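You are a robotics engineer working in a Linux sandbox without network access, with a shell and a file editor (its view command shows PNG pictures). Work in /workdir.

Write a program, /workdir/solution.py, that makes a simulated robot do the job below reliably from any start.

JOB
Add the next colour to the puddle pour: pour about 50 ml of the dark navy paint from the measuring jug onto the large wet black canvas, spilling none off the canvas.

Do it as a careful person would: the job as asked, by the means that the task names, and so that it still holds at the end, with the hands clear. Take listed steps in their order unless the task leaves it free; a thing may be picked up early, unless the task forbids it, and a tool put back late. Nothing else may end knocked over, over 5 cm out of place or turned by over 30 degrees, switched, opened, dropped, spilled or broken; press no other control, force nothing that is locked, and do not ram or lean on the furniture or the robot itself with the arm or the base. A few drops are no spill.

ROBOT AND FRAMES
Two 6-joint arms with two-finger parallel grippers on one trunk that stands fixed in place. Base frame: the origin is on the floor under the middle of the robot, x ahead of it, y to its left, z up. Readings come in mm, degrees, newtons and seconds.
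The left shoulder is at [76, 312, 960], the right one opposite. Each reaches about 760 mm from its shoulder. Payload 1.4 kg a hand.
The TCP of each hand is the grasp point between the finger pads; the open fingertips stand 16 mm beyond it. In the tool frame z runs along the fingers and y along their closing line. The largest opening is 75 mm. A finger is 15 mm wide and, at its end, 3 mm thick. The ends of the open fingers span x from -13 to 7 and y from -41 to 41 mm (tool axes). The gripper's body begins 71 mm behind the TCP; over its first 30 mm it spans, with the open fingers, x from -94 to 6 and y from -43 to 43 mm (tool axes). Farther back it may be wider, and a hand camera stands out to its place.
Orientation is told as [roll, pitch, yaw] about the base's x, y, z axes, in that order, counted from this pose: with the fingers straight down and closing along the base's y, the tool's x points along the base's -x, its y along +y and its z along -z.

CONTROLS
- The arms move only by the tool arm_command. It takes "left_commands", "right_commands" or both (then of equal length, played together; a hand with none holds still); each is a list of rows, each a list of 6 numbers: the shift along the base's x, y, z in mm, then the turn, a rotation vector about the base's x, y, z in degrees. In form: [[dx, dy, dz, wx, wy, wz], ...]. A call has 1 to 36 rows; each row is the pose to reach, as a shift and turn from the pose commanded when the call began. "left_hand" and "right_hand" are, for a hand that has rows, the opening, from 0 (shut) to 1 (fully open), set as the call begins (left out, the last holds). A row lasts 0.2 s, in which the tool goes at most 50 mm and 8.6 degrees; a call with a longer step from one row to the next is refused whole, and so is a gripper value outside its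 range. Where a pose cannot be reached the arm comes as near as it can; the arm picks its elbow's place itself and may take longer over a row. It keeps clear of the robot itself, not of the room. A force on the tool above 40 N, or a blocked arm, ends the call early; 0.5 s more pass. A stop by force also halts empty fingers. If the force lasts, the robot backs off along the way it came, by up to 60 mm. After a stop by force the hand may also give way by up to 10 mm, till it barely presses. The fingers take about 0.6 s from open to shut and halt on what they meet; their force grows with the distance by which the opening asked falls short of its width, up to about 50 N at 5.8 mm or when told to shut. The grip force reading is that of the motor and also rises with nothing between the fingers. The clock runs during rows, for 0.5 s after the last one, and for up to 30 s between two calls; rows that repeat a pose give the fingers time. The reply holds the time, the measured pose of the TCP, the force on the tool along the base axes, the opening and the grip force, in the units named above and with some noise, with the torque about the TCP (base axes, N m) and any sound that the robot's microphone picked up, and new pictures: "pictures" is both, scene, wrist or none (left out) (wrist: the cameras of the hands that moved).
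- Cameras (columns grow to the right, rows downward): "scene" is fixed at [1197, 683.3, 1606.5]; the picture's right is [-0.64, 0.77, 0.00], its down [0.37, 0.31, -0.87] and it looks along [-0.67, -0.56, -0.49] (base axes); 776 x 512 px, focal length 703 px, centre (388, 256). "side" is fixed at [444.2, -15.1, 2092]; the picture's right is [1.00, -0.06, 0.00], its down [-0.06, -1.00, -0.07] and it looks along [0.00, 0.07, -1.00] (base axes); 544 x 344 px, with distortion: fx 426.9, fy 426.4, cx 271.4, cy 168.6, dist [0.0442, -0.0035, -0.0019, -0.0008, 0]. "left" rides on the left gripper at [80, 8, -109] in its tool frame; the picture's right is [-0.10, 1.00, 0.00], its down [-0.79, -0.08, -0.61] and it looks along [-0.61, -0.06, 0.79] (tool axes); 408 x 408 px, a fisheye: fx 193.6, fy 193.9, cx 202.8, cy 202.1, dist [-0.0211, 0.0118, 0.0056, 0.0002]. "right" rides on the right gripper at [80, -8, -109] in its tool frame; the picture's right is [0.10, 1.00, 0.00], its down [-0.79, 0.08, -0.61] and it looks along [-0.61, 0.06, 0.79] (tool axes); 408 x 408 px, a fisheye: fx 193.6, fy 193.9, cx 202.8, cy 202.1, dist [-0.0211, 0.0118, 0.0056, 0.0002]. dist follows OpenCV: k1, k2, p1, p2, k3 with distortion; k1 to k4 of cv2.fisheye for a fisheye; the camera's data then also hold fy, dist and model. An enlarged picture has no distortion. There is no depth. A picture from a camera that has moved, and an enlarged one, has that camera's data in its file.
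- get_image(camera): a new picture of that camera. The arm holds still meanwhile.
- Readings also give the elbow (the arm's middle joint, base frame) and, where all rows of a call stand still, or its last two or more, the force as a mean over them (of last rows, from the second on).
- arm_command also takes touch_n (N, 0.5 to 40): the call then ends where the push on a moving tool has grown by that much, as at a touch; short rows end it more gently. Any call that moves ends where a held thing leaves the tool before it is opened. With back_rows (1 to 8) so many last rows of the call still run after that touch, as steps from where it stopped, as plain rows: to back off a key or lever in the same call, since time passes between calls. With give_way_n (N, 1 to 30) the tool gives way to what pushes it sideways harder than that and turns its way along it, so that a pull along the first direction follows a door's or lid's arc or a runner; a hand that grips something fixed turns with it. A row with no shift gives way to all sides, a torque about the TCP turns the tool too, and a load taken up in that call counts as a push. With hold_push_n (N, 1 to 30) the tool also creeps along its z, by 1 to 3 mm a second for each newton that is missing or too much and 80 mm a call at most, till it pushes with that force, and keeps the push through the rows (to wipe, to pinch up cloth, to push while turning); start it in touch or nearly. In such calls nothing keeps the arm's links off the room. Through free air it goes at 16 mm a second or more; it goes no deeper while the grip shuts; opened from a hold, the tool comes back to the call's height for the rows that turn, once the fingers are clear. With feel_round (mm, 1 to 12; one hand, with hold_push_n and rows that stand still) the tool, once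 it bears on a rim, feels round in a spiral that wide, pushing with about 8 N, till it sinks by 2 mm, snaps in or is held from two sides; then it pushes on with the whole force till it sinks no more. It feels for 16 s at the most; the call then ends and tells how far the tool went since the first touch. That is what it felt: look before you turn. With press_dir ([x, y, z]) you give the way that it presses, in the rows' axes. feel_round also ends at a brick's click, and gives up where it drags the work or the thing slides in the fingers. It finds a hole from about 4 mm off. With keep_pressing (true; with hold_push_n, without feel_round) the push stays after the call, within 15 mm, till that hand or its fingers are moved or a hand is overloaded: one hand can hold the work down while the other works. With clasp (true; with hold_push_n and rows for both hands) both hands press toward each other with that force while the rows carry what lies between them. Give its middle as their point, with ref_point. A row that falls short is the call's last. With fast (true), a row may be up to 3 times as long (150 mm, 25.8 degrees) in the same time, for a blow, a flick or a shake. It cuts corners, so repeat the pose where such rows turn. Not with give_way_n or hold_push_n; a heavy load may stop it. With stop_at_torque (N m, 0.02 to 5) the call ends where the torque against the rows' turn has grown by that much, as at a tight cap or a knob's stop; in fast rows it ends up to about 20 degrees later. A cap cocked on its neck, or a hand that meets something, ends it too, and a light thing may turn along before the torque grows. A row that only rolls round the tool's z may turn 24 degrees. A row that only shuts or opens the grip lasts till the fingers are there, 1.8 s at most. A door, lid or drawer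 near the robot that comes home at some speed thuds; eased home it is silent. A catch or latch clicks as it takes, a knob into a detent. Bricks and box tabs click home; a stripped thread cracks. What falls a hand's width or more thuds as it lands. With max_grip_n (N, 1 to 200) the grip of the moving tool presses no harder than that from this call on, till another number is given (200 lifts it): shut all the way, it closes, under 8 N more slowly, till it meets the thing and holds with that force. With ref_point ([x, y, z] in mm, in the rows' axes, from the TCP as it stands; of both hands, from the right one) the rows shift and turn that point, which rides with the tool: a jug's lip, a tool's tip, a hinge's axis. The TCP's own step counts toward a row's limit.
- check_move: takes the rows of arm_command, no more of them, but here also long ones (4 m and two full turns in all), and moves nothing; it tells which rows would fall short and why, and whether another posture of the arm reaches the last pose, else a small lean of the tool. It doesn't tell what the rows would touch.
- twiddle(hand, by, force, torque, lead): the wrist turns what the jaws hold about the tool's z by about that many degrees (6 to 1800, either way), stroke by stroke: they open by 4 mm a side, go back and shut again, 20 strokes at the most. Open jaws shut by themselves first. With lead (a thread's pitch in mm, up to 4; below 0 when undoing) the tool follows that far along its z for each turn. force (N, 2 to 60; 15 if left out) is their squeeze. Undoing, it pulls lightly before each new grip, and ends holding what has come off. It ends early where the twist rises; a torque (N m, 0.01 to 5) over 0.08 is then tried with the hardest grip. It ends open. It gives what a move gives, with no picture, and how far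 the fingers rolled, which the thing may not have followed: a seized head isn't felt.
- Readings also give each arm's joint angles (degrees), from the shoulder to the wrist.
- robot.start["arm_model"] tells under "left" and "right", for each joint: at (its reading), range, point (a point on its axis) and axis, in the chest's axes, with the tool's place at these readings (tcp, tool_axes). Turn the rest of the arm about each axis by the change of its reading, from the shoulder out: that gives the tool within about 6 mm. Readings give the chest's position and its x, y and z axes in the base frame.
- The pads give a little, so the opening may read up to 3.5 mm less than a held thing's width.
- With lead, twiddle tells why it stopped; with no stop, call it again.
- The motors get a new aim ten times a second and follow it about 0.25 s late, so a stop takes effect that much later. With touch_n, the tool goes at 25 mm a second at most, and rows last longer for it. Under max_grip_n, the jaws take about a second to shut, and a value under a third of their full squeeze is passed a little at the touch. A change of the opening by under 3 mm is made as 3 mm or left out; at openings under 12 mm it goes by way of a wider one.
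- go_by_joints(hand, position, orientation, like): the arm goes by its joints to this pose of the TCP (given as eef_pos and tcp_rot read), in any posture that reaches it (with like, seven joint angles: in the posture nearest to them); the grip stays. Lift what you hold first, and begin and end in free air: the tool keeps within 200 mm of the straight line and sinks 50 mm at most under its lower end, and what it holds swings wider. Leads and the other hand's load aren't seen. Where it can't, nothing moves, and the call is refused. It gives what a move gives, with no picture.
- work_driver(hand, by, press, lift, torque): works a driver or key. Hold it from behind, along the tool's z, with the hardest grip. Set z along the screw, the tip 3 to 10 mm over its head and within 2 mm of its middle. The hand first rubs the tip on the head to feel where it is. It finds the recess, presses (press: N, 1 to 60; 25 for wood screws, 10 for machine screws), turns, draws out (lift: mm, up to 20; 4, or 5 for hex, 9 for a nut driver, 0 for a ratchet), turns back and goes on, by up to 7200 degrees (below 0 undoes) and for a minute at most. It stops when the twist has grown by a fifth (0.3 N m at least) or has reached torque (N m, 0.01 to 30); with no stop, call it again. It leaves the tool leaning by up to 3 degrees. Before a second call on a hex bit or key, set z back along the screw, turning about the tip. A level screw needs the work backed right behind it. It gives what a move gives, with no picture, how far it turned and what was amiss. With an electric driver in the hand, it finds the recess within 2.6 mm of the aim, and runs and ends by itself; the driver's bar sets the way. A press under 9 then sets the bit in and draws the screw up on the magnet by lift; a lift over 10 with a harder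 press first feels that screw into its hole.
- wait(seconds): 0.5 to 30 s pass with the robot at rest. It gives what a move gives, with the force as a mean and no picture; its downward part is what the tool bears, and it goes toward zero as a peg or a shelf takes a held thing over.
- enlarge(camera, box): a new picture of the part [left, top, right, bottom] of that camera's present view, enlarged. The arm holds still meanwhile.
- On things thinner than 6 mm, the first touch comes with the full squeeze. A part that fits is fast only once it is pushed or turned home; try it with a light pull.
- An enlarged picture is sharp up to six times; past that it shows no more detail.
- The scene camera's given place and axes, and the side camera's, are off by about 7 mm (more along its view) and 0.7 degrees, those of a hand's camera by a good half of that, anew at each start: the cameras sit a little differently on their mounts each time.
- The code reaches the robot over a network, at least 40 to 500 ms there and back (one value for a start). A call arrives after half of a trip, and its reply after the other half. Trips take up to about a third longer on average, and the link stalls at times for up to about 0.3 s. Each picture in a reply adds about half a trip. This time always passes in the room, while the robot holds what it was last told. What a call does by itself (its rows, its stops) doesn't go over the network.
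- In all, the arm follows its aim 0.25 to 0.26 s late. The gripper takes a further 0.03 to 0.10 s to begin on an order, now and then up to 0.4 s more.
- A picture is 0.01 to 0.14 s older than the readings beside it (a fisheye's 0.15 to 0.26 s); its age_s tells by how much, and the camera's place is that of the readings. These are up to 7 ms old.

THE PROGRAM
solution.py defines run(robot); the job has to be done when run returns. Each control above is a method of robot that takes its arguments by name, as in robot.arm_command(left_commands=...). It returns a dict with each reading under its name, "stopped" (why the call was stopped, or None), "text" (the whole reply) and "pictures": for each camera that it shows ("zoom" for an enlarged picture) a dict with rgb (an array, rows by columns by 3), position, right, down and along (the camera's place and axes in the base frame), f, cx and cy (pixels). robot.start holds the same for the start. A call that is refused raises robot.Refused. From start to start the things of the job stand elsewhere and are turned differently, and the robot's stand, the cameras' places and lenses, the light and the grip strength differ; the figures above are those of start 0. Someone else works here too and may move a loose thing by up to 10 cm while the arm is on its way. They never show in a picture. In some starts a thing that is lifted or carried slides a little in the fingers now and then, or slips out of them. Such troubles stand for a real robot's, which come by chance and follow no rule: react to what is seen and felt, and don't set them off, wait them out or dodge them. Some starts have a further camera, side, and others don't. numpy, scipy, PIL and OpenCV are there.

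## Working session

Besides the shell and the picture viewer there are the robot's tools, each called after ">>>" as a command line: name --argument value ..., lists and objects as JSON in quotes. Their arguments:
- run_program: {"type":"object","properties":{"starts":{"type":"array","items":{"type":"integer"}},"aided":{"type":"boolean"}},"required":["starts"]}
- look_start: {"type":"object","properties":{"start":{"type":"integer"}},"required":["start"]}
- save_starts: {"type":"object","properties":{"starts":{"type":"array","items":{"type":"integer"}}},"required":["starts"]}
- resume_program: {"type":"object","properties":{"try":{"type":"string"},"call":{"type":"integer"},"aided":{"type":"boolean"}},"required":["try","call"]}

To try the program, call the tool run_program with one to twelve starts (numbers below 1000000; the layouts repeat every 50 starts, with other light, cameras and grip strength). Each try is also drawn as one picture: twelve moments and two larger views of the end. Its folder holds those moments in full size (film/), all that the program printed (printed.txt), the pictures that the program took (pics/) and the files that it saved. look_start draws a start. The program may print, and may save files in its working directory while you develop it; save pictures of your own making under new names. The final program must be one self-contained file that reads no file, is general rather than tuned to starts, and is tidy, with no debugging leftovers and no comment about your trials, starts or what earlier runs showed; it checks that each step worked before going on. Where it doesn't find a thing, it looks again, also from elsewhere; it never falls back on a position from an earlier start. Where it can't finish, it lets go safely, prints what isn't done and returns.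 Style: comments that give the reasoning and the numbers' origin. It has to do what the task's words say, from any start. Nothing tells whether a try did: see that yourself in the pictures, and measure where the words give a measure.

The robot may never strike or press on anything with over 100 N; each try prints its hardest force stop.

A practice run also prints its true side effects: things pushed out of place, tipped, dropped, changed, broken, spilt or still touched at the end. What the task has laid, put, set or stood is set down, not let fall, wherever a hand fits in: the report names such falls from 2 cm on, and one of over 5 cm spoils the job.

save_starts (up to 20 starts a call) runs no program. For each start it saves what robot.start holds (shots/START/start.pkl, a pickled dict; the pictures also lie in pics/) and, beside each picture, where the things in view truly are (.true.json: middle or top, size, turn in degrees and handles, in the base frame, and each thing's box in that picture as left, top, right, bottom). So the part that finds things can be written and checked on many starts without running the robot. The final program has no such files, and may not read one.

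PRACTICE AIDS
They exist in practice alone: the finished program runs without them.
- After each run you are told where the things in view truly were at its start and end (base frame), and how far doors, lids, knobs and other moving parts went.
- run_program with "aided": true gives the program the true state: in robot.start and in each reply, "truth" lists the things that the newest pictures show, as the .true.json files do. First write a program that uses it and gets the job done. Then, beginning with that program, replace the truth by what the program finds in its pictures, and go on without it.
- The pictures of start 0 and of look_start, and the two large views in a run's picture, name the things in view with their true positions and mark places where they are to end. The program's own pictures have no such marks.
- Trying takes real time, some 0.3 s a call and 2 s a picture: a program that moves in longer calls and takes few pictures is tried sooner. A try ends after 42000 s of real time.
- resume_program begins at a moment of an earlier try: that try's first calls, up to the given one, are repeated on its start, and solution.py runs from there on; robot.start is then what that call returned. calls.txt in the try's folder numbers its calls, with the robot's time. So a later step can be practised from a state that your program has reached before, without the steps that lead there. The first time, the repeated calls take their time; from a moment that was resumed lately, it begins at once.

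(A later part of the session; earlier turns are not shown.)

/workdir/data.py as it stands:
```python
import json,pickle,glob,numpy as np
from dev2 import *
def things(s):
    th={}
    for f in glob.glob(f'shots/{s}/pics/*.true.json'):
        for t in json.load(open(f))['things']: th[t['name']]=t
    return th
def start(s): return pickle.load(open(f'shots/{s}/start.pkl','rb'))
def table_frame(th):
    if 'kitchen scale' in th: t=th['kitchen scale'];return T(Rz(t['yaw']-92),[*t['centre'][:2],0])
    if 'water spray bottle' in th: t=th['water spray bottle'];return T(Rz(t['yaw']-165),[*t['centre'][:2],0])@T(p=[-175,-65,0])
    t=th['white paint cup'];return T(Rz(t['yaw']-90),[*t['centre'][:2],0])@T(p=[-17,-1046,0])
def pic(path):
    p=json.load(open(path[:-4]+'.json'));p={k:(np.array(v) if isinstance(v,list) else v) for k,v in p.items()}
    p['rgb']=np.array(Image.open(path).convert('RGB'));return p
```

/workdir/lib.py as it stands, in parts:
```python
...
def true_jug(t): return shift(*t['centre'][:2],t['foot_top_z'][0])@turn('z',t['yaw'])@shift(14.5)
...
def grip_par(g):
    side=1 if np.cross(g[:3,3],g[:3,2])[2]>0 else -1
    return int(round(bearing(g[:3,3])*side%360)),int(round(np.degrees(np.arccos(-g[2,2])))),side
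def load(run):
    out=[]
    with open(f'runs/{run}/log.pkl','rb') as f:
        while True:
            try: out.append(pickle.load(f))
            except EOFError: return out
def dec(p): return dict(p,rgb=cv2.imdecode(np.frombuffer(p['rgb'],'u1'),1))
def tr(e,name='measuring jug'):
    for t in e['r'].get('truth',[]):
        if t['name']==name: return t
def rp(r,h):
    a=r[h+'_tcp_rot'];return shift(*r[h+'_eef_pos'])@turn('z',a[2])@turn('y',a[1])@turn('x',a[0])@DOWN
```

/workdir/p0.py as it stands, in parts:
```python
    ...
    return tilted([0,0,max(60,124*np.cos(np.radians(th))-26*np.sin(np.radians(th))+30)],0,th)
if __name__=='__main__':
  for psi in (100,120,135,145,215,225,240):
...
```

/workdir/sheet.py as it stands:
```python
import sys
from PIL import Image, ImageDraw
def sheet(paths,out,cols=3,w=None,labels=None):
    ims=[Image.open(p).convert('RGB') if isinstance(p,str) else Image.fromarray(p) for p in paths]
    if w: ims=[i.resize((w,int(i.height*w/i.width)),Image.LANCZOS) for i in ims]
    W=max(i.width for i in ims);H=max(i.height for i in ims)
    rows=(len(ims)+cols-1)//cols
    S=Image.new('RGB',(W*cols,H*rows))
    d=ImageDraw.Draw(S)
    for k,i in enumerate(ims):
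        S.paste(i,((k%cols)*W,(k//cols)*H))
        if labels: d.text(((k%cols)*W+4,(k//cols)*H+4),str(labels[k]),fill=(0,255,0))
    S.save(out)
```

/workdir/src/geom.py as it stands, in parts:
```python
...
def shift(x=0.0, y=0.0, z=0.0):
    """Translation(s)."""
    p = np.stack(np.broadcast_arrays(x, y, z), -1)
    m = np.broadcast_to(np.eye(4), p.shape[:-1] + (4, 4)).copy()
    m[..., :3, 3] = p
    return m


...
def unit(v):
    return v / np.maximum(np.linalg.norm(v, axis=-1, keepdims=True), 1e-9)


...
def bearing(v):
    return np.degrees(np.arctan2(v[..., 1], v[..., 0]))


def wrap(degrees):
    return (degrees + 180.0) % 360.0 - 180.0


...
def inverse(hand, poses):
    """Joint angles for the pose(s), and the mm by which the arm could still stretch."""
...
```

```bash
cd /workdir; cat src/geom.py src/plan.py
```

```text
import itertools

import cv2
import numpy as np
from scipy.optimize import least_squares
from scipy.spatial.transform import Rotation

# ---------------------------------------------------------------- the things
# All lengths are mm and all angles degrees. Poses are 4 x 4 matrices.
TABLE_Z = 900.0
CANVAS_Z = 950.0                      # a 20 mm frame on 30 mm feet
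CANVAS_HALF = np.array([305.0, 233.0])
RINGS_ON_CANVAS = np.array([66.0, 56.0])   # the earlier colours, from its middle
RINGS_R = 80.0
# The jug's frame: origin in the middle of its foot, x towards the spout.
JUG_H, FOOT_R, RIM_R = 124.0, 50.0, 66.0
LIP = np.array([76.0, 0.0, JUG_H])
JUG_WEIGHT = 4.8                      # N, about a third full
JUG_MASS_CENTRE = np.array([0.0, 0.0, 40.0])

# ------------------------------------------------------------------ the arms
# Link lengths and joint ranges as given by robot.start["arm_model"]. Joints:
# base yaw, shoulder, elbow, wrist pitch, wrist yaw, roll.
HANDS = ("left", "right")
BASE = {"left": np.array([60.0, 300.0, 960.0]), "right": np.array([60.0, -300.0, 960.0])}
UPPER, FORE = 264.0, np.hypot(245.0, 60.0)
ELBOW_STRAIGHT = np.arctan2(60.0, 245.0)
LOW = np.array([-140.0, -88.0, 2.0, -88.0, -88.0, -118.0])
HIGH = np.array([140.0, 118.0, 175.0, 88.0, 88.0, 118.0])
STIFFNESS = np.array([80.0, 80.0, 80.0, 10.0, 10.0, 10.0])   # N m / rad, from sag under load
DOWN = np.diag([-1.0, 1.0, -1.0, 1.0])     # the tool with its fingers straight down
CAMERA_IN_TOOL = np.array([80.0, 0.0, -109.0])


class GiveUp(Exception):
    """A step that cannot be finished; the text says which."""


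# ------------------------------------------------------------------ geometry
def turn(axis, degrees):
    """Rotation(s) about the x, y or z axis."""
    a = np.radians(np.asarray(degrees, float))
    i, j = {"x": (1, 2), "y": (2, 0), "z": (0, 1)}[axis]
    m = np.broadcast_to(np.eye(4), a.shape + (4, 4)).copy()
    m[..., i, i] = m[..., j, j] = np.cos(a)
    m[..., j, i], m[..., i, j] = np.sin(a), -np.sin(a)
    return m


def shift(x=0.0, y=0.0, z=0.0):
    """Translation(s)."""
    p = np.stack(np.broadcast_arrays(x, y, z), -1)
    m = np.broadcast_to(np.eye(4), p.shape[:-1] + (4, 4)).copy()
    m[..., :3, 3] = p
    return m


def spin(vector, about=(0.0, 0.0, 0.0)):
    """Rotation by a rotation vector (degrees) about a point."""
    m = np.eye(4)
    m[:3, :3] = Rotation.from_rotvec(vector, degrees=True).as_matrix()
    m[:3, 3] = about - m[:3, :3] @ about
    return m


def rotation_between(a, b):
    return Rotation.from_matrix(b[:3, :3] @ a[:3, :3].T).as_rotvec(degrees=True)


def apply(pose, points):
    return points @ pose[:3, :3].T + pose[:3, 3]


def unit(v):
    return v / np.maximum(np.linalg.norm(v, axis=-1, keepdims=True), 1e-9)


def direction(degrees):
    a = np.radians(degrees)
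    return np.stack([np.cos(a), np.sin(a), 0 * a], -1)


def bearing(v):
    return np.degrees(np.arctan2(v[..., 1], v[..., 0]))


def wrap(degrees):
    return (degrees + 180.0) % 360.0 - 180.0


def eased(n):
    """n fractions up to 1 that begin and end at rest (minimum jerk)."""
    s = np.arange(1, n + 1) / n
    return s ** 3 * (10 - 15 * s + 6 * s * s)


def blend(a, b, s):
    """The pose a fraction s of the way from a to b."""
    return shift(*(b[:3, 3] - a[:3, 3]) * s) @ spin(rotation_between(a, b) * s, a[:3, 3]) @ a


def forward(hand, q):
    """The tool's pose at these joint angles."""
    return (shift(*BASE[hand]) @ turn("z", q[0]) @ shift(20) @ turn("y", q[1]) @ shift(z=UPPER)
            @ turn("y", q[2] - 90) @ shift(245, 0, 60) @ turn("y", q[3]) @ shift(74)
            @ turn("z", q[4]) @ turn("x", q[5]) @ shift(166.3, 0, -44) @ turn("y", 90))


def inverse(hand, poses):
    """Joint angles for the pose(s), and the mm by which the arm could still stretch."""
    x, y, z, p = (poses[..., :3, k] for k in range(4))
    wrist = p - 166.3 * z - 44 * x - BASE[hand]
    yaw = np.arctan2(wrist[..., 1], wrist[..., 0])
    out, across = direction(np.degrees(yaw)), direction(np.degrees(yaw) + 90)
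    pitch = np.arctan2(-z[..., 2], (z * out).sum(-1))
    above = out * np.sin(pitch)[..., None] + np.cos(pitch)[..., None] * [0, 0, 1]
    far = (wrist * out).sum(-1) - 20 - 74 * np.cos(pitch)
    high = wrist[..., 2] + 74 * np.sin(pitch)
    span = np.hypot(far, high)
    bend = np.arccos(np.clip((span ** 2 - UPPER ** 2 - FORE ** 2) / (2 * UPPER * FORE), -1, 1))
    shoulder = np.arctan2(far, high) - np.arctan2(FORE * np.sin(bend), UPPER + FORE * np.cos(bend))
    elbow = bend + ELBOW_STRAIGHT
    q = np.stack([yaw, shoulder, elbow, pitch - shoulder - elbow + np.pi / 2,
                  np.arcsin(np.clip((z * across).sum(-1), -1, 1)),
                  np.arctan2((y * above).sum(-1), -(x * above).sum(-1))], -1)
    return wrap(np.degrees(q)), UPPER + FORE - span


def slack(hand, poses):
    """How far the pose(s) lie inside the arm's range: degrees of a joint or mm of stretch."""
    q, stretch = inverse(hand, poses)
    return np.minimum(np.minimum(q - LOW, HIGH - q).min(-1), stretch - 5)


# ------------------------------------------------------------------ planning
# The jug is too wide for the jaws and its handle too far from its weight, so it
# is pinched by the wall, one finger inside and one outside. The fingers slant
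# along the rim: the flatter they lie, the farther the arm reaches, but the
# less wall they hold and the lower the hand's camera hangs. Hence these costs.
SLANT_COST = {45: 0, 52: 0, 58: 6, 63: 28, 68: 70}
PINCH_DEPTH = 18.0       # the whole 15 mm pad lies on the wall
# Places on the rim, in degrees from the spout, where the fingers (20 mm ahead
# of the pinch, 45 mm behind it) miss both spout and handle.
PINCH_PLACES = np.r_[64:149:7, 228:313:7]
POUR_PLACE = 134         # from here the jug tips by a roll, and the fingers stay dry
MAX_TILT = 70.0
POUR_GAP = 32.0          # under the jug; joint friction lets it sink 10 to 15 mm
HOVER = 55.0             # fingertips 20 mm over the rim
RELAY_LIFT = 35.0
CARRY_LIFT = CANVAS_Z - TABLE_Z + POUR_GAP
PULL_IN = 0.4            # at full stretch a lift costs about this much reach per mm


def pinch(place, slant, side):
    """The tool's pose in the jug's frame; side 1 has the jug on the hand's left."""
    return (turn("z", place * side) @ shift(60.5, 0, JUG_H - PINCH_DEPTH) @ turn("z", 90 * side)
            @ turn("x", 4 * side) @ turn("y", -slant) @ DOWN)


def standing(points, yaw):
    return shift(points[..., 0], points[..., 1], points[..., 2]) @ turn("z", yaw)


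def tipped(tilt):
    """The jug tipped along x, its lip over the origin and its foot POUR_GAP above it."""
    pose = turn("y", tilt) @ shift(*-LIP)
    foot = apply(pose, np.array([FOOT_R, 0, 0]))[2]
    return shift(z=POUR_GAP + np.hypot(foot, 15)) @ pose


def inward(hand, points):
    return unit((BASE[hand] - points) * [1, 1, 0])


def lift_slack(hand, poses, height):
    """The slack of taking hold at the pose(s) and of lifting from there."""
    lifted = poses.copy()
    lifted[..., :3, 3] += PULL_IN * height * inward(hand, poses[..., :3, 3]) + [0, 0, height]
    return np.minimum(slack(hand, poses), slack(hand, lifted))


def shortage(value, least, enough):
    """A cost: nothing from `enough` up, rising below it, barred under `least`."""
    return np.where(value < least, np.inf, np.maximum(enough - value, 0))


def effort(hand, poses, lift=HOVER, least=4):
    """The cost of taking hold at the pose(s): near full stretch, or with the wrist bent aside."""
    return (shortage(lift_slack(hand, poses, lift), least, least + 14)
            + 0.2 * np.abs(inverse(hand, poses)[0][..., 4]))


def canvas_gap(canvas, points):
    """Level distance from the canvas's outline, negative over the canvas."""
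    d = np.abs(apply(np.linalg.inv(canvas), points)[..., :2]) - CANVAS_HALF
    return np.linalg.norm(np.maximum(d, 0), axis=-1) + np.minimum(d.max(-1), 0)


def rings_of(canvas):
    return apply(canvas, np.r_[RINGS_ON_CANVAS, 0])


def other(hand):
    return HANDS[1 - HANDS.index(hand)]


def plan_pour(hand, grip, canvas):
    """(cost, pose under the lip): as near the rings' middle as this grip reaches,
    with the spout turned to the other hand, whose camera watches the puddle."""
    rings = rings_of(canvas)
    short, yaws = np.arange(0.0, 120.0, 4.0)[:, None], np.arange(-180.0, 180.0, 4.0)
    spots = rings + short[..., None] * inward(hand, rings)
    poses = standing(spots, yaws)
    room = np.min([slack(hand, poses @ (tipped(t) @ grip)) for t in (50, 60, MAX_TILT)], 0)
    # Upright, the jug reaches up to 90 mm less far.
    nearer = shift(*90 * inward(hand, rings)) @ poses
    room = np.minimum(room, slack(hand, nearer @ (tipped(0) @ grip)))
    away = np.abs(wrap(yaws - bearing(BASE[other(hand)] - rings)))
    cost = (short * (0.5 + short / 60) + 0.4 * shortage(-away, -100, -30) + shortage(room, 5, 12)
            + shortage(-canvas_gap(canvas, spots), 110, 150))
    best = np.unravel_index(np.argmin(cost), cost.shape)
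    return cost[best], poses[best]


def plan_step(jug, canvas, edge, relay_cost):
    """What to do next with the jug: (hand, grip, None) to take it for the pour, or
    (hand, grip, pose) to stand it first where and how the pouring hand can take it.
    edge is (point on the table's near edge, direction into the table)."""
    here = jug[:3, 3] * [1, 1, 0] + [0, 0, TABLE_Z]
    jug = standing(here, bearing(jug[:3, 0]))
    steps = np.arange(-300.0, 301.0, 12.0)
    spots = here + np.stack(np.meshgrid(steps, steps, [0.0]), -1).reshape(-1, 3)
    along = np.cross(edge[1], [0, 0, 1])
    along *= np.sign(along @ (canvas[:3, 3] - here))
    # Only the strip between the jug and the canvas is known to be free.
    spot_cost = (shortage((spots - edge[0]) @ edge[1], 58, 90) + shortage((spots - here) @ along, -15, 0)
                 + shortage(canvas_gap(canvas, spots), 76, 105)
                 + shortage(canvas_gap(canvas, (spots + here) / 2), 66, 66)
                 + 0.04 * np.linalg.norm(spots - here, axis=1))
    spots, spot_cost = spots[np.isfinite(spot_cost)], spot_cost[np.isfinite(spot_cost)]
    yaws = np.arange(-180.0, 180.0, 10.0)
    stands = standing(spots[:, None], yaws)
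    stand_cost = np.full(stands.shape[:2], np.inf)

    options = []
    for hand, slant in itertools.product(HANDS, SLANT_COST):
        # With the jug between the two hands, the pouring hand never hides the puddle.
        grip = pinch(POUR_PLACE, slant, 1 if hand == "right" else -1)
        cost = plan_pour(hand, grip, canvas)[0] + SLANT_COST[slant]
        if np.isfinite(cost):
            now = shortage(lift_slack(hand, jug @ grip, CARRY_LIFT), 2, 12)
            options.append((cost + now, hand, grip, None))
            later = effort(hand, stands @ grip, CARRY_LIFT, 9)
            stand_cost = np.minimum(stand_cost, cost + later + spot_cost[:, None])

    if np.isfinite(stand_cost).any():
        # A stand that is only turned part of the way is worth a second move.
        best_yaw = yaws[np.argmin(stand_cost.min(0))]
        best_spot = spots[np.argmin(stand_cost.min(1))]
        partway = spot_cost + 0.2 * np.linalg.norm(spots - best_spot, axis=1)
        stand_cost = np.minimum(stand_cost, stand_cost.min() + 70 + partway[:, None]
                                + 0.8 * np.abs(wrap(yaws - best_yaw)))
        keep = np.argsort(stand_cost, 0)[:12], np.arange(len(yaws))
        stands, stand_cost = stands[keep].reshape(-1, 4, 4), stand_cost[keep].ravel()

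        for hand, side, slant in itertools.product(HANDS, (1, -1), SLANT_COST):
            grips = pinch(PINCH_PLACES, slant, side)
            for grip, take in zip(grips, effort(hand, jug @ grips)):
                if np.isfinite(take):
                    cost = relay_cost + SLANT_COST[slant] + take + effort(hand, stands @ grip) + stand_cost
                    options.append((cost.min(), hand, grip, stands[np.argmin(cost)]))

    options = [o for o in options if np.isfinite(o[0])]
    if not options:
        raise GiveUp("no hand can bring the jug over the canvas")
    return min(options, key=lambda o: o[0])[1:]
```

```bash
cd /workdir; cat src/arm.py src/vis.py e9.py src/devlog.py; cat lib.py show.py
```

```text
# -------------------------------------------------------------------- moving
def within_reach(hand, poses):
    """The poses, each drawn in towards the shoulder as far as it must be."""
    poses = np.array(poses)
    tries = np.repeat(poses[:, None], 200, 1)
    tries[..., :3, 3] += np.arange(200.0)[:, None] * inward(hand, poses[:, None, :3, 3])
    room = np.minimum(slack(hand, tries), 4)
    if room.max(1).min() < -2:
        raise GiveUp(f"the {hand} arm cannot follow its way")
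    return tries[np.arange(len(poses)), room.argmax(1)]


def viewpoint(hand, heading, out, height, pitch):
    """The tool's pose that has its camera this far out from the shoulder and this high."""
    return (shift(*BASE[hand][:2], height) @ turn("z", heading) @ shift(out)
            @ turn("y", pitch - 90) @ DOWN @ shift(*-CAMERA_IN_TOOL))


class Arm:
    """One arm, driven by absolute poses. Its joints are soft, so each pose is sent
    raised by as much as the load will pull it down."""

    def __init__(self, robot, hand):
        self.robot, self.hand = robot, hand
        self.read(robot.start)
        self.sent = self.aim = self.pose
        self.grip = None          # the tool's pose in the jug's frame while it holds it
        self.load = 0.0

    def read(self, reply):
        roll, pitch, yaw = reply[self.hand + "_tcp_rot"]
        self.pose = (shift(*reply[self.hand + "_eef_pos"]) @ turn("z", yaw) @ turn("y", pitch)
                     @ turn("x", roll) @ DOWN)
        self.width = reply[self.hand + "_gripper_width"]
        self.clock = reply["clock"]

    def raised(self, pose, load):
        q = inverse(self.hand, pose)[0]
        if load:
            centre = apply(np.linalg.inv(self.grip), JUG_MASS_CENTRE)
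            heights = [apply(forward(self.hand, q + d), centre)[2] for d in np.eye(7, 6) * 0.01]
            lever = (np.array(heights[:6]) - heights[6]) / np.radians(0.01) / 1000
            q = q + np.degrees(load * lever / STIFFNESS)
        # A pose beyond the arm's range would make the robot drop its command.
        q[2] = max(q[2], 28.0)
        return forward(self.hand, np.clip(q, LOW + 1.5, HIGH - 1.5))

    def follow(self, poses, opening=None, load=None, **options):
        """Go through the poses, one a row, taking the load up or off on the way."""
        poses = within_reach(self.hand, poses)
        loads = self.load + ((self.load if load is None else load) - self.load) * eased(len(poses))
        ahead = [self.raised(p, w) for p, w in zip(poses, loads)]
        self.aim, self.load = poses[-1], loads[-1]
        if opening is not None:
            options[self.hand + "_hand"] = opening
        stops = 0
        while ahead:
            rows, last = [], self.sent
            while ahead and len(rows) < 36:
                # A row may span 50 mm and 8.6 degrees; longer steps are divided.
                parts = max(np.linalg.norm(ahead[0][:3, 3] - last[:3, 3]) / 45,
                            np.linalg.norm(rotation_between(last, ahead[0])) / 8)
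                last = ahead.pop(0) if parts <= 1 else blend(last, ahead[0], 1 / np.ceil(parts))
                rows.append(last)
            options[self.hand + "_commands"] = [
                np.r_[p[:3, 3] - self.sent[:3, 3], rotation_between(self.sent, p)].tolist() for p in rows]
            reply = self.robot.arm_command(**options)
            self.read(reply)
            self.sent = rows[-1]
            if reply["stopped"] or "out of reach" in reply["text"]:
                # The robot now counts from where the tool is.
                self.sent = self.pose
                stops += 1
                if stops > 1:
                    self.aim = self.pose
                    raise GiveUp(f"the {self.hand} arm was stopped on its way")
                # Joint friction can pass for a force, so the rest is tried once more.
                reached = np.argmin([np.linalg.norm(p[:3, 3] - self.pose[:3, 3])
                                     + 5 * np.linalg.norm(rotation_between(p, self.pose)) for p in rows])
                ahead = [blend(self.pose, rows[reached], s) for s in eased(4)] + rows[reached:] + ahead
        return reply

    def line(self, pose, mm=25.0, degrees=4.0, **options):
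        """Straight to the pose, at a mean of so many mm or degrees a row."""
        rows = max(np.linalg.norm(pose[:3, 3] - self.aim[:3, 3]) / mm,
                   np.linalg.norm(rotation_between(self.aim, pose)) / degrees, 3)
        return self.follow([blend(self.aim, pose, s) for s in eased(int(min(rows, 36)))], **options)

    def swing(self, pose, **options):
        """To the pose by turning each joint evenly, for long ways through free air."""
        a = inverse(self.hand, self.aim)[0]
        b = inverse(self.hand, within_reach(self.hand, [pose])[0])[0]
        rows = int(max(np.abs(b - a).max() / 5, 4))
        return self.follow([forward(self.hand, a + (b - a) * s) for s in eased(rows)], **options)

    def lift(self, base, start, end, rows, **options):
        """Straight up or down between two heights over a pose."""
        return self.follow(shift(z=start + (end - start) * eased(rows)) @ base, **options)

    def hold(self, rows, **options):
        return self.follow([self.aim] * rows, **options)

    def unfold(self):
        """From the start, where the hand may hang below the table's edge: first straight
        up, with the fingers leaning outward, as the wrist needs it at that height."""
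        p = self.pose[:3, 3]
        high = shift(p[0], p[1], max(p[2] + 40, 1090.0))
        self.line(high @ turn("z", bearing(p - BASE[self.hand])) @ turn("y", -35) @ DOWN, opening=1.0)
        self.park()

    def park(self):
        """High over its own shoulder, clear of the table and of the other arm."""
        self.swing(viewpoint(self.hand, 10 if self.hand == "left" else -10, 110, 1230, 35), opening=1.0)


# ------------------------------------------------------------------- pictures
def project(picture, points):
    """Pixel positions of points in the base frame."""
    d = np.asarray(points, float) - picture["position"]
    x, y, z = d @ picture["right"], d @ picture["down"], d @ picture["along"]
    k = picture.get("dist")
    if picture.get("model") == "fisheye":
        r = np.hypot(x, y) + 1e-9
        a = np.arctan2(r, z)
        a2 = a * a
        s = a * (1 + a2 * (k[0] + a2 * (k[1] + a2 * (k[2] + a2 * k[3])))) / r
        x, y = x * s, y * s
    else:
        z = np.maximum(z, 1.0)
        x, y = x / z, y / z
        if k is not None:
            r2 = np.minimum(x * x + y * y, 2.0)
            s = 1 + r2 * (k[0] + r2 * (k[1] + r2 * k[4]))
            x, y = (x * s + 2 * k[2] * x * y + k[3] * (r2 + 2 * x * x),
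                    y * s + k[2] * (r2 + 2 * y * y) + 2 * k[3] * x * y)
    return np.stack([picture["cx"] + picture["f"] * x,
                     picture["cy"] + picture.get("fy", picture["f"]) * y], -1)


def box_around(picture, points):
    """The part of the picture that holds the points, for enlarge."""
    size = np.array(picture["rgb"].shape[1::-1])
    uv = project(picture, points).reshape(-1, 2)
    low = np.clip(uv.min(0), 0, size - 24)
    return [int(v) for v in np.r_[low, np.clip(uv.max(0), low + 24, size)]]


def circle(centre, radius, n=24):
    return centre + radius * direction(np.arange(n) * 360 / n)


def run(robot):
    arms={h:Arm(robot,h) for h in HANDS}
    def J(): t=robot.truth['measuring jug'];return shift(*t['centre'][:2],900)@turn('z',t['yaw'])@shift(14.5)
    def C(): t=robot.truth['large wet canvas'];return shift(*t['centre'][:2],950)@turn('z',t['yaw'])
    def jugbox(p,c,m): return box_around(p,[circle(c,FOOT_R+m),circle(c+[0,0,JUG_H],95+m)])
    def shot(a,r,tag,m=15):
        robot.tag=tag;robot.enlarge(camera=a.hand,box=jugbox(r['pictures'][a.hand],J()[:3,3],m));robot.tag=''
    robot.tag='scenezoom';robot.enlarge(camera='scene',box=jugbox(robot.start['pictures']['scene'],J()[:3,3],30));robot.tag=''
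    for a in arms.values(): a.unfold()
    robot.tag='parked';robot.get_image(camera='scene')
    if 'side' in robot.start['pictures']: robot.get_image(camera='side')
    def look(a):
        d=J()[:3,3]-BASE[a.hand];robot.tag='A'
        shot(a,a.swing(viewpoint(a.hand,bearing(d),max(60,np.hypot(*d[:2])-260),1175,45),opening=1.0,pictures='wrist'),'A')
    def take(a,g):
        P=J()@g;robot.tag='B'
        shot(a,a.swing(shift(z=115)@P,opening=1.0,pictures='wrist'),'B',0)
        P=J()@g;robot.tag='C'
        a.line(shift(z=HOVER)@P,mm=12,opening=.45,pictures='wrist');robot.tag='down'
        P=J()@g
        a.lift(P,HOVER,-4,7);robot.tag='shut'
        a.hold(5,opening=0.0,pictures='wrist');a.grip=g;return P
    def put(a,P,h):
        robot.tag='put'
        a.lift(P,h,-4,10);a.hold(6,load=-2.5)
        a.hold(2,opening=(a.width+4)/75,load=-1);a.hold(2,opening=.45,load=0);a.grip=None
        a.lift(P,-4,90,7)
    def carry(a,A,B,g,n): a.follow([blend(A,B,s)@g for s in eased(n)])
    a=min(arms.values(),key=lambda a:np.linalg.norm(J()[:3,3]-BASE[a.hand]))
    look(a)
    if 'kitchen scale' in robot.truth:
        t=robot.truth['kitchen scale'];F=shift(*t['centre'][:2],900)@turn('z',t['yaw']-92)
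    else:
        t=robot.truth['white paint cup'];F=shift(*t['centre'][:2],900)@turn('z',t['yaw']-90)@shift(-17,-1046)
    edge=(apply(F,np.array([-135,0,0.])),F[:3,0])
    for k in range(4):
        h,g,to=plan_step(J(),C(),edge,40+30*k)
        if h!=a.hand: a.park();a=arms[h];look(a)
        J0=J();P=take(a,g);J0=P@np.linalg.inv(g);robot.tag='lift'
        if to is None: break
        a.lift(P,-4,RELAY_LIFT,10,load=JUG_WEIGHT,pictures='wrist');robot.tag='carry'
        carry(a,shift(z=RELAY_LIFT)@J0,shift(z=RELAY_LIFT)@to,g,25)
        put(a,to@g,RELAY_LIFT);look(a)
        print('relay err',J()[:3,3]-to[:3,3],wrap(bearing(J()[:3,0])-bearing(to[:3,0])))
    a.lift(P,-4,CARRY_LIFT+6,14,load=JUG_WEIGHT,pictures='wrist');robot.tag='carry'
    spot=plan_pour(h,g,C())[1]
    first=within_reach(h,[spot@tipped(0)@g])[0]@np.linalg.inv(g);home=a.aim@np.linalg.inv(g)
    carry(a,home,first,g,30)
    w=arms[other(h)];R=rings_of(C());d=R-BASE[w.hand];D=np.hypot(*d[:2]);robot.tag='watch'
    p=w.swing(viewpoint(w.hand,bearing(d),170,1260,np.degrees(np.arctan2(310,D-170))+10),pictures='wrist')['pictures'][w.hand]
    robot.enlarge(camera=w.hand,box=box_around(p,[circle(R,170),circle(R+[0,0,180],120)]))
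    robot.tag='tilt';a.follow([spot@tipped(36*s)@g for s in eased(24)],pictures='both')
    robot.enlarge(camera=w.hand,box=box_around(p,[circle(R,170),circle(R+[0,0,180],120)]))
    robot.enlarge(camera=w.hand,box=box_around(p,circle(R,150)))
    robot.tag='back';a.follow([spot@tipped(36-36*s)@g for s in eased(24)])
    w.park();robot.tag='carry';carry(a,first,home,g,30);put(a,P,CARRY_LIFT+6);a.park()
    print('end err',J()[:3,3]-J0[:3,3])
# ---- development only
import pickle as _pk, time as _tm, sys as _sys
np.set_printoptions(precision=1, suppress=True, linewidth=200)
class Spy:
    def __init__(s, robot):
        s._r = robot; s.start = robot.start; s.Refused = robot.Refused; s.log = []; s.tag = ''; s.truth = {}
        s._f = open('log.pkl', 'wb'); s._note('start', {}, robot.start, 0)
    def _note(s, name, kw, r, dt):
        r = dict(r); r.pop('arm_model', None)
        for t in r.get('truth', []): s.truth[t['name']] = t
        r['pictures'] = {k: dict(p, rgb=cv2.imencode('.png', p['rgb'], [cv2.IMWRITE_PNG_COMPRESSION, 1])[1].tobytes()) for k, p in r.get('pictures', {}).items()}
        st = []; f = _sys._getframe(2)
        while f and f.f_code.co_name != 'run': st.append(f.f_code.co_name); f = f.f_back
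        arms = {h: dict(aim=a.aim, load=a.load, grip=a.grip, pose=a.pose) for h, a in getattr(s, 'arms', {}).items()}
        _pk.dump(dict(name=name, kw=kw, r=r, dt=dt, tag=s.tag, stack=st, arms=arms), s._f); s._f.flush()
    def note(s, **kw):
        _pk.dump(dict(name='note', **kw), s._f); s._f.flush()
    def __getattr__(s, name):
        if name == 'arms': raise AttributeError
        def call(**kw):
            t = _tm.time(); r = getattr(s._r, name)(**kw); s._note(name, kw, r, _tm.time() - t); return r
        return call
_Arm_init = Arm.__init__
def _init(self, robot, hand):
    _Arm_init(self, robot, hand)
    if not hasattr(robot, 'arms'): robot.arms = {}
    robot.arms[hand] = self
Arm.__init__ = _init
_run = run
def run(robot):
    _run(Spy(robot))
import sys
from data import things,start,table_frame,pic
from sheet import sheet
import os,glob,json,pickle,time
for _f in ('geom','plan','vis','pour'):
    if os.path.exists(f'src/{_f}.py'): exec(compile(open(f'src/{_f}.py').read(),f'src/{_f}.py','exec'))
np.set_printoptions(precision=1,suppress=True,linewidth=200)
def true_jug(t): return shift(*t['centre'][:2],t['foot_top_z'][0])@turn('z',t['yaw'])@shift(14.5)
def true_canvas(t): return shift(*t['centre'][:2],t['centre'][2]+25)@turn('z',t['yaw'])
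ODD={7:(45,[0,0]),21:(45,[0,0])}
def true_edge(s):
    if s in(7,21):
        n=direction(45.);return n*500,n
    F=table_frame(things(s));return apply(F,np.array([-135,0,900.])),F[:3,0]
def grip_par(g):
    side=1 if np.cross(g[:3,3],g[:3,2])[2]>0 else -1
    return int(round(bearing(g[:3,3])*side%360)),int(round(np.degrees(np.arccos(-g[2,2])))),side
def load(run):
    out=[]
    with open(f'runs/{run}/log.pkl','rb') as f:
        while True:
            try: out.append(pickle.load(f))
            except EOFError: return out
def dec(p): return dict(p,rgb=cv2.imdecode(np.frombuffer(p['rgb'],'u1'),1))
def tr(e,name='measuring jug'):
    for t in e['r'].get('truth',[]):
        if t['name']==name: return t
def rp(r,h):
    a=r[h+'_tcp_rot'];return shift(*r[h+'_eef_pos'])@turn('z',a[2])@turn('y',a[1])@turn('x',a[0])@DOWN
from lib import *
L=load(sys.argv[1]);a,b=(int(sys.argv[2]),int(sys.argv[3])) if len(sys.argv)>2 else (0,9999)
for i,e in enumerate(L):
    if not a<=i<=b: continue
    if e['name']=='note': print(i,'NOTE',{k:v for k,v in e.items() if k!='name' and np.size(v)<9});continue
    if e['name']!='arm_command': continue
    h='left' if 'left_commands' in e['kw'] else 'right';r=e['r'];P=rp(r,h);A=e['arms'][h]['aim'];t=tr(e)
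    print(i,e['tag'] or '/'.join(e['stack'][-3:][::-1]),h[0],'t%.0f'%r['clock'],'dt%.0f'%e['dt'],P[:3,3].round().astype(int),'e',(P[:3,3]-A[:3,3]).round().astype(int),'st%d'%inverse(h,P)[1],'F%d'%np.linalg.norm(r[h+'_contact_force']),'w',r[h+'_gripper_width'],'g%d'%r[h+'_grip_force'],t and ([int(x) for x in t['centre']],int(t['yaw']),t['tilt'],int(t['foot_top_z'][0])) or '',r['stopped'] or '',[k+str(r[k]) for k in r if 'sound' in k or 'heard' in k] or '')
```

```bash
cd /workdir; cat > t7.py <<'E'
from lib import *
for run in sorted(glob.glob('runs/016*')):
    L=load(run[5:])
    for i,e in enumerate(L):
        if e.get('tag')=='shut' and e['name']=='arm_command':
            h='left' if 'left_commands' in e['kw'] else 'right'
            b=[x for x in L[:i] if tr(x)][-1]
            J0=true_jug(tr(b));J1=true_jug(tr(e)) if tr(e) else None
            A=e['arms'][h]['aim'];P=rp(e['r'],h)
            g=np.linalg.inv(J0)@shift(z=4)@A
            n=L[i+1];t2=tr(n)
            gm=np.linalg.inv(J1)@P
            d=np.linalg.inv(A)[:3,:3]@(J1[:3,3]-J0[:3,3])
            # shift in hand-level frame: forward (tool z horizontal), lateral (tool y)
            fw=unit(A[:3,2]*[1,1,0]);lat=np.cross([0,0,1],fw);dd=J1[:3,3]-J0[:3,3]
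            print(run[14:],h[0],grip_par(g),'w',e['r'][h+'_gripper_width'],n['r'][h+'_gripper_width'],'g',int(e['r'][h+'_grip_force']),'dyaw %.0f'%wrap(bearing(J1[:3,0])-bearing(J0[:3,0])),'fw %.0f lat %.0f'%(dd@fw,dd@lat),'tilt',tr(e)['tilt'],'| meas r %.1f z %.1f'%(np.hypot(*gm[:2,3]),gm[2,3]),'st',int(inverse(h,P)[1]),'| lift',t2 and (t2['tilt'],int(t2['foot_top_z'][0])),int(rp(n['r'],h)[2,3]-P[2,3]),n['r']['stopped'] and 'STOP' or '')
E
python t7.py
```

```text
0 r (228, 52, 1) w 8.9 8.9 g 50 dyaw 7 fw -5 lat 2 tilt 1 | meas r 58.3 z 100.8 st 113 | lift (3, 928) 35 
0 l (134, 58, -1) w 7.4 7.4 g 50 dyaw -12 fw -7 lat -4 tilt 2 | meas r 63.5 z 108.5 st 28 | lift (1, 971) 72 
13 l (134, 58, -1) w 8.8 8.8 g 50 dyaw -11 fw -8 lat -7 tilt 3 | meas r 62.1 z 108.6 st 26 | lift (3, 979) 83 
15 r (148, 58, -1) w 6.7 0.0 g 56 dyaw -13 fw -10 lat -5 tilt 2 | meas r 58.6 z 105.6 st 41 | lift (0, 900) 64 STOP
15 r (141, 52, -1) w 7.7 0.0 g 56 dyaw -12 fw -8 lat -5 tilt 3 | meas r 59.1 z 102.3 st 47 | lift (0, 900) 72 STOP
15 r (141, 52, -1) w 7.0 6.9 g 56 dyaw -8 fw -5 lat -7 tilt 3 | meas r 59.8 z 104.9 st 52 | lift (4, 924) 32 
15 l (134, 58, -1) w 9.6 9.4 g 56 dyaw -7 fw -6 lat 1 tilt 1 | meas r 57.1 z 111.3 st 32 | lift (4, 958) 67 
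18 r (78, 45, -1) w 5.3 5.3 g 58 dyaw -6 fw -4 lat -3 tilt 1 | meas r 59.6 z 103.7 st 161 | lift (2, 933) 36 
18 r (134, 58, 1) w 7.8 7.8 g 58 dyaw 8 fw -7 lat 3 tilt 1 | meas r 60.9 z 108.4 st 219 | lift (2, 979) 83 
24 r (134, 52, -1) w 7.6 7.6 g 50 dyaw -11 fw -7 lat -3 tilt 2 | meas r 58.3 z 102.8 st 39 | lift (4, 939) 45 
24 l (134, 63, -1) w 10.1 9.2 g 50 dyaw -12 fw -8 lat -8 tilt 3 | meas r 61.1 z 115.6 st 37 | lift (5, 967) 77 
27 r (134, 63, 1) w 11.8 10.5 g 50 dyaw 7 fw -6 lat -0 tilt 1 | meas r 59.4 z 113.1 st 127 | lift (1, 974) 77 
3 r (148, 52, -1) w 9.6 9.6 g 59 dyaw -15 fw -10 lat -9 tilt 2 | meas r 60.6 z 106.7 st 31 | lift (5, 926) 36 
3 l (134, 63, -1) w 6.9 6.3 g 59 dyaw -21 fw -12 lat -17 tilt 5 | meas r 72.0 z 108.9 st 50 | lift (5, 968) 79 
32 r (228, 52, 1) w 7.4 7.4 g 53 dyaw 4 fw -4 lat -1 tilt 1 | meas r 59.3 z 104.3 st 270 | lift (0, 931) 32 
32 r (134, 58, 1) w 8.6 8.6 g 52 dyaw 7 fw -6 lat 1 tilt 1 | meas r 60.1 z 104.8 st 279 | lift (1, 982) 84 
42 r (305, 58, -1) w 9.4 9.0 g 51 dyaw -9 fw -8 lat -3 tilt 3 | meas r 61.9 z 108.2 st 33 | lift (4, 925) 39 
42 l (134, 68, -1) w 10.5 9.4 g 52 dyaw -8 fw -6 lat -4 tilt 2 | meas r 63.2 z 111.2 st 37 | lift (3, 961) 70 
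45 r (134, 52, -1) w 7.6 7.6 g 50 dyaw -7 fw -6 lat -4 tilt 2 | meas r 61.3 z 97.8 st 47 | lift (2, 940) 43 
45 l (135, 63, -1) w 9.8 9.6 g 49 dyaw -12 fw -8 lat -7 tilt 3 | meas r 64.1 z 109.0 st 39 | lift (3, 898) 93 
7 l (249, 63, -1) w 9.6 9.6 g 60 dyaw -7 fw -4 lat -5 tilt 5 | meas r 65.1 z 108.6 st 35 | lift (4, 926) 32 
7 l (134, 52, -1) w 8.1 8.1 g 59 dyaw 1 fw 1 lat 0 tilt 2 | meas r 64.1 z 102.0 st 93 | lift (3, 988) 93 
8 r (312, 45, 1) w 7.2 7.2 g 60 dyaw 6 fw -5 lat -2 tilt 1 | meas r 58.8 z 95.9 st 65 | lift (2, 945) 51 
8 r (127, 45, -1) w 5.8 5.8 g 60 dyaw -8 fw -5 lat -3 tilt 2 | meas r 58.5 z 103.6 st 120 | lift (3, 936) 40 
8 l (134, 63, -1) w 10.8 9.1 g 60 dyaw -11 fw -9 lat -6 tilt 2 | meas r 62.5 z 108.2 st 39 | lift (3, 973) 80 
```

```bash
cd /workdir; python show.py 016_start45 20 60; echo; python show.py 016_start15 8 60
```

```text
20 put r t38 dt1 [572 -97 998] e [ 0  1 -4] st45 F1 w 33.6 g0 ([566, -144, 962], -155, 0, 900)  
21 put r t40 dt1 [ 555 -106 1088] e [ 4  0 -8] st9 F5 w 33.6 g0 ([566, -144, 962], -155, 0, 900)  
22 A r t42 dt2 [ 434 -187 1155] e [3 0 0] st57 F1 w 75.0 g0 ([566, -144, 962], -155, 0, 900)  
24 park/swing/follow r t45 dt2 [ 305 -343 1236] e [ 3 -1  3] st63 F3 w 75.0 g0 ([566, -144, 962], -155, 0, 900)  
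25 A l t49 dt3 [ 408  -18 1158] e [-3  3  3] st11 F8 w 75.0 g0 ([566, -144, 962], -155, 0, 900)  
27 B l t51 dt2 [ 539  -71 1125] e [-4  0  4] st9 F11 w 75.0 g0 ([566, -144, 962], -155, 0, 900)  
29 C l t53 dt2 [ 567  -93 1067] e [-5  0  6] st12 F7 w 34.0 g0 ([566, -144, 962], -155, 0, 900)  
30 down l t56 dt2 [ 574  -97 1004] e [ 2 -4  2] st37 F7 w 34.0 g0 ([565, -143, 962], -155, 0, 900)  
31 shut l t57 dt2 [ 575  -97 1007] e [ 2 -4  5] st39 F5 w 9.8 g49 ([556, -149, 965], -167, 3, 898)  
32 lift l t61 dt9 [ 564  -88 1100] e [ 5 -6  6] st9 F5 w 9.6 g0 ([569, -115, 965], -158, 3, 898)  
33 carry l t61 dt19 [ 565  -90 1123] e [-122 -505   34] st9 F3 w 0.0 g37 ([570, -111, 962], -148, 0, 900) stopped in row 1 (left hand): the held thing left the tool; the commanded pose is now the measured one 
34 carry l t69 dt8 [ 693  410 1146] e [ 5 -4 58] st9 F8 w 0.0 g37 ([570, -111, 962], -148, 0, 900)  
35 watch r t72 dt3 [ 288  -95 1269] e [ 4 -1  2] st27 F7 w 75.0 g0 ([570, -111, 962], -148, 0, 900)  
37 tilt l t78 dt5 [ 750  420 1189] e [-3  1 66] st22 F8 w 0.0 g37 ([570, -111, 962], -148, 0, 900)  
40 back l t84 dt4 [ 697  411 1134] e [10 -3 45] st8 F3 w 0.0 g36 ([570, -111, 962], -148, 0, 900)  
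41 back r t88 dt3 [ 306 -344 1235] e [ 4 -1  2] st63 F7 w 75.0 g0 ([570, -111, 962], -148, 0, 900)  
42 carry l t94 dt5 [ 564  -86 1154] e [ 6 -4 60] st7 F7 w 0.0 g36 ([570, -111, 962], -148, 0, 900)  
43 put l t97 dt2 [ 583 -104 1053] e [ 11 -11  51] st35 F7 w 0.0 g37 ([570, -111, 962], -148, 0, 900)  
44 put l t99 dt1 [ 572  -94 1013] e [ 0 -1 11] st38 F4 w 0.0 g37 ([570, -111, 962], -148, 0, 900)  
45 put l t100 dt1 [ 573  -95 1014] e [ 1 -2 12] st37 F3 w 4.0 g0 ([568, -111, 962], -150, 0, 900)  
46 put l t101 dt1 [ 572 -103 1018] e [ -1 -10  16] st38 F2 w 33.8 g0 ([565, -110, 962], -155, 0, 900)  
47 put l t103 dt2 [ 559  -84 1084] e [  1  -3 -12] st10 F6 w 34.0 g0 ([565, -110, 962], -155, 0, 900)  
48 put l t107 dt3 [ 304  342 1235] e [2 0 2] st64 F3 w 75.0 g0 ([565, -110, 962], -155, 0, 900)  

8 A r t13 dt2 [ 524 -220 1161] e [-5 -2  7] st9 F2 w 75.0 g0 ([677, -178, 962], -70, 0, 900)  
10 B r t16 dt2 [ 591 -163 1126] e [-3  1  5] st9 F5 w 75.0 g0 ([677, -178, 962], -70, 0, 900)  
12 C r t18 dt2 [ 632 -156 1071] e [-3 -2 10] st13 F2 w 33.6 g0 ([677, -178, 962], -70, 0, 900)  
13 down r t20 dt2 [ 636 -155 1000] e [ 2  0 -2] st41 F7 w 33.6 g0 ([677, -178, 962], -70, 0, 900)  
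14 shut r t22 dt26 [ 641 -157 1004] e [ 7 -3  2] st41 F6 w 6.7 g56 ([677, -188, 965], -83, 2, 898)  
15 lift r t24 dt24 [ 646 -154 1068] e [12  0 27] st24 F5 w 0.0 g42 ([661, -180, 962], -91, 0, 900) stopped in row 9 (right hand): the held thing left the tool; the commanded pose is now the measured one 
16 lift r t27 dt2 [ 648 -152 1085] e [14  3 44] st21 F1 w 0.0 g43 ([661, -180, 962], -91, 0, 900)  
17 carry r t32 dt4 [ 520 -122 1068] e [ 2 -8 27] st54 F4 w 0.0 g43 ([661, -180, 962], -91, 0, 900)  
18 put r t35 dt2 [ 522 -120 1032] e [ 4 -5 30] st72 F1 w 0.0 g42 ([661, -180, 962], -91, 0, 900)  
19 put r t36 dt1 [ 516 -113  998] e [-2  1 -4] st76 F3 w 0.0 g43 ([661, -180, 962], -91, 0, 900)  
20 put r t38 dt1 [ 516 -113  998] e [-2  1 -4] st76 F6 w 4.0 g0 ([661, -180, 962], -91, 0, 900)  
21 put r t38 dt1 [ 518 -113  999] e [ 0  2 -3] st77 F1 w 33.9 g0 ([661, -180, 962], -91, 0, 900)  
22 put r t40 dt2 [ 517 -114 1098] e [-2  0  2] st22 F14 w 33.9 g0 ([661, -180, 962], -91, 0, 900)  
23 A r t43 dt2 [ 531 -215 1149] e [ 3  2 -6] st9 F7 w 75.0 g0 ([661, -180, 962], -91, 0, 900)  
25 B r t45 dt2 [ 586 -159 1126] e [-1 -3  5] st7 F12 w 75.0 g0 ([661, -180, 962], -91, 0, 900)  
27 C r t47 dt2 [ 622 -149 1072] e [-1 -2 11] st17 F2 w 33.9 g0 ([661, -180, 962], -91, 0, 900)  
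28 down r t49 dt1 [ 624 -148  996] e [ 1 -1 -6] st47 F8 w 33.9 g0 ([661, -180, 962], -91, 0, 900)  
29 shut r t51 dt3 [ 630 -151 1000] e [ 6 -4 -2] st47 F4 w 7.7 g56 ([660, -189, 965], -103, 3, 898)  
30 lift r t53 dt3 [ 637 -144 1073] e [14  3 32] st27 F1 w 0.0 g42 ([650, -183, 962], -108, 0, 900) stopped in row 9 (right hand): the held thing left the tool; the commanded pose is now the measured one 
31 lift r t56 dt2 [ 638 -146 1077] e [15  1 36] st27 F2 w 0.0 g42 ([650, -183, 962], -108, 0, 900)  
32 carry r t61 dt4 [ 526 -128 1066] e [ 2 -9 25] st27 F7 w 0.0 g43 ([650, -183, 962], -108, 0, 900)  
33 put r t64 dt2 [ 529 -126 1020] e [ 5 -7 18] st46 F5 w 0.0 g42 ([650, -183, 962], -108, 0, 900)  
34 put r t66 dt1 [ 523 -118  997] e [-1  1 -5] st50 F2 w 0.0 g42 ([650, -183, 962], -108, 0, 900)  
35 put r t66 dt1 [ 523 -118  999] e [-1  1 -3] st49 F6 w 4.0 g0 ([650, -183, 962], -108, 0, 900)  
36 put r t68 dt1 [ 524 -119 1001] e [ 0  0 -1] st49 F3 w 33.9 g0 ([650, -183, 962], -108, 0, 900)  
37 put r t69 dt1 [ 507 -126 1089] e [ 3  1 -7] st8 F3 w 33.9 g0 ([650, -183, 962], -108, 0, 900)  
38 A r t72 dt2 [ 523 -217 1149] e [ 2  2 -6] st13 F8 w 75.0 g0 ([650, -183, 962], -108, 0, 900)  
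40 B r t74 dt2 [ 593 -151 1123] e [-2 -2  2] st9 F11 w 75.0 g0 ([650, -183, 962], -108, 0, 900)  
42 C r t76 dt2 [ 623 -142 1070] e [ 0 -1  8] st21 F1 w 33.8 g0 ([650, -183, 962], -108, 0, 900)  
43 down r t78 dt1 [ 625 -141  998] e [ 2 -1 -4] st52 F7 w 33.8 g0 ([650, -183, 962], -108, 0, 900)  
44 shut r t80 dt27 [ 630 -147 1003] e [ 6 -6  1] st52 F5 w 7.0 g56 ([649, -192, 966], -116, 3, 898)  
45 lift r t82 dt4 [ 621 -143 1035] e [-3 -3 -6] st36 F11 w 6.9 g55 ([638, -185, 994], -115, 4, 924)  
46 carry r t87 dt4 [ 545 -128 1056] e [24 -7 15] st40 F1 w 0.0 g42 ([546, -162, 962], -152, 0, 900) stopped in row 18 (right hand): the held thing left the tool; the commanded pose is now the measured one 
47 carry r t90 dt2 [ 523 -130 1064] e [ 2 -9 23] st31 F2 w 0.0 g43 ([546, -162, 962], -152, 0, 900)  
48 put r t92 dt2 [ 525 -127 1021] e [ 5 -6 19] st51 F7 w 0.0 g42 ([546, -162, 962], -152, 0, 900)  
49 put r t94 dt2 [ 526 -123 1019] e [ 6 -2 17] st52 F7 w 0.0 g43 ([545, -161, 963], -153, 1, 899)  
50 put r t95 dt1 [ 527 -124 1018] e [ 6 -3 16] st52 F3 w 3.8 g0 ([543, -160, 963], -156, 1, 899)  
51 put r t96 dt1 [ 526 -125 1018] e [ 5 -4 16] st52 F3 w 33.8 g0 ([535, -155, 964], -169, 2, 898)  
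52 put r t98 dt1 [ 506 -128 1088] e [ 1 -1 -8] st10 F2 w 33.9 g0 ([536, -155, 962], -166, 0, 900)  
53 A r t101 dt3 [ 402 -194 1152] e [ 1  2 -2] st73 F6 w 74.9 g0 ([536, -155, 962], -166, 0, 900)  
55 park/swing/follow r t104 dt1 [ 304 -343 1231] e [ 3 -1 -2] st67 F3 w 74.9 g0 ([536, -155, 962], -166, 0, 900)  
56 A l t107 dt3 [ 398  -30 1157] e [1 4 2] st11 F1 w 75.0 g0 ([536, -155, 962], -166, 0, 900)  
58 B l t109 dt2 [ 510  -71 1122] e [-3  3  1] st11 F14 w 75.0 g0 ([536, -155, 962], -166, 0, 900)  
60 C l t111 dt2 [ 545  -99 1065] e [-3  3  4] st10 F6 w 34.2 g0 ([536, -155, 962], -166, 0, 900)  
```

```bash
cd /workdir; ls runs/016_start15 runs/016_start15/film; cat runs/016_start15/printed.txt; cat runs/016_start45/printed.txt; head -30 runs/016_start15/calls.txt | cut -c1-200
```

```text
runs/016_start15:
calls.txt
film
film.png
log.pkl
pics
printed.txt
solution.py

runs/016_start15/film:
00_0s.png
01_10s.png
02_32s.png
03_43s.png
04_56s.png
05_66s.png
06_87s.png
07_98s.png
08_109s.png
09_125s.png
10_151s.png
11_161s.png
relay err [170.8 -26.9   0. ] 59.0
relay err [152.8 -26.3   0. ] 52.0
relay err [32.4 14.3  0. ] -6.0
end err [-1.3 13.7  0. ]
relay err [-5.   6.1  0. ] -5.0
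end err [-1. 34.  0.]
1 0.1 s enlarge
2 3.4 s arm_command
3 5.5 s arm_command
4 8.1 s arm_command
5 9.8 s arm_command
6 9.9 s get_image
7 10.0 s get_image
8 13.1 s arm_command
9 13.2 s enlarge
10 16.0 s arm_command
11 16.1 s enlarge
12 17.9 s arm_command
13 19.9 s arm_command
14 21.7 s arm_command
15 24.2 s arm_command
16 26.6 s arm_command
17 32.2 s arm_command
18 34.8 s arm_command
19 36.5 s arm_command
20 37.5 s arm_command
21 38.5 s arm_command
22 40.4 s arm_command
23 43.0 s arm_command
24 43.1 s enlarge
25 45.2 s arm_command
26 45.3 s enlarge
27 46.9 s arm_command
28 48.9 s arm_command
29 50.7 s arm_command
30 53.4 s arm_command
```

```bash
cd /workdir; cat > t8.py <<'E'
from lib import *
def grid(ims,cols,out,w=408):
    ims=[cv2.resize(i,(w,int(w*i.shape[0]/i.shape[1]))) for i in ims]
    h=max(i.shape[0] for i in ims)
    ims=[np.pad(i,((0,h-i.shape[0]),(0,0),(0,0))) for i in ims]
    while len(ims)%cols: ims.append(0*ims[0])
    cv2.imwrite(out,np.vstack([np.hstack(ims[i:i+cols]) for i in range(0,len(ims),cols)])[...,::-1])
def lab(im,t):
    im=im.copy();cv2.putText(im,t,(4,16),0,.5,(255,255,0),1,16);return im
if __name__=='__main__':
    L=load(sys.argv[1]);ims=[]
    for i in map(int,sys.argv[2:]):
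        for k,p in L[i]['r']['pictures'].items(): ims.append(lab(dec(p)['rgb'],f"{i} {L[i]['tag']} {k}"))
    grid(ims,4,'v/a.png')
E
python t8.py 016_start15 8 9 10 11 12 14 15 27 29 42 44 45
```

```text
(no output)
```

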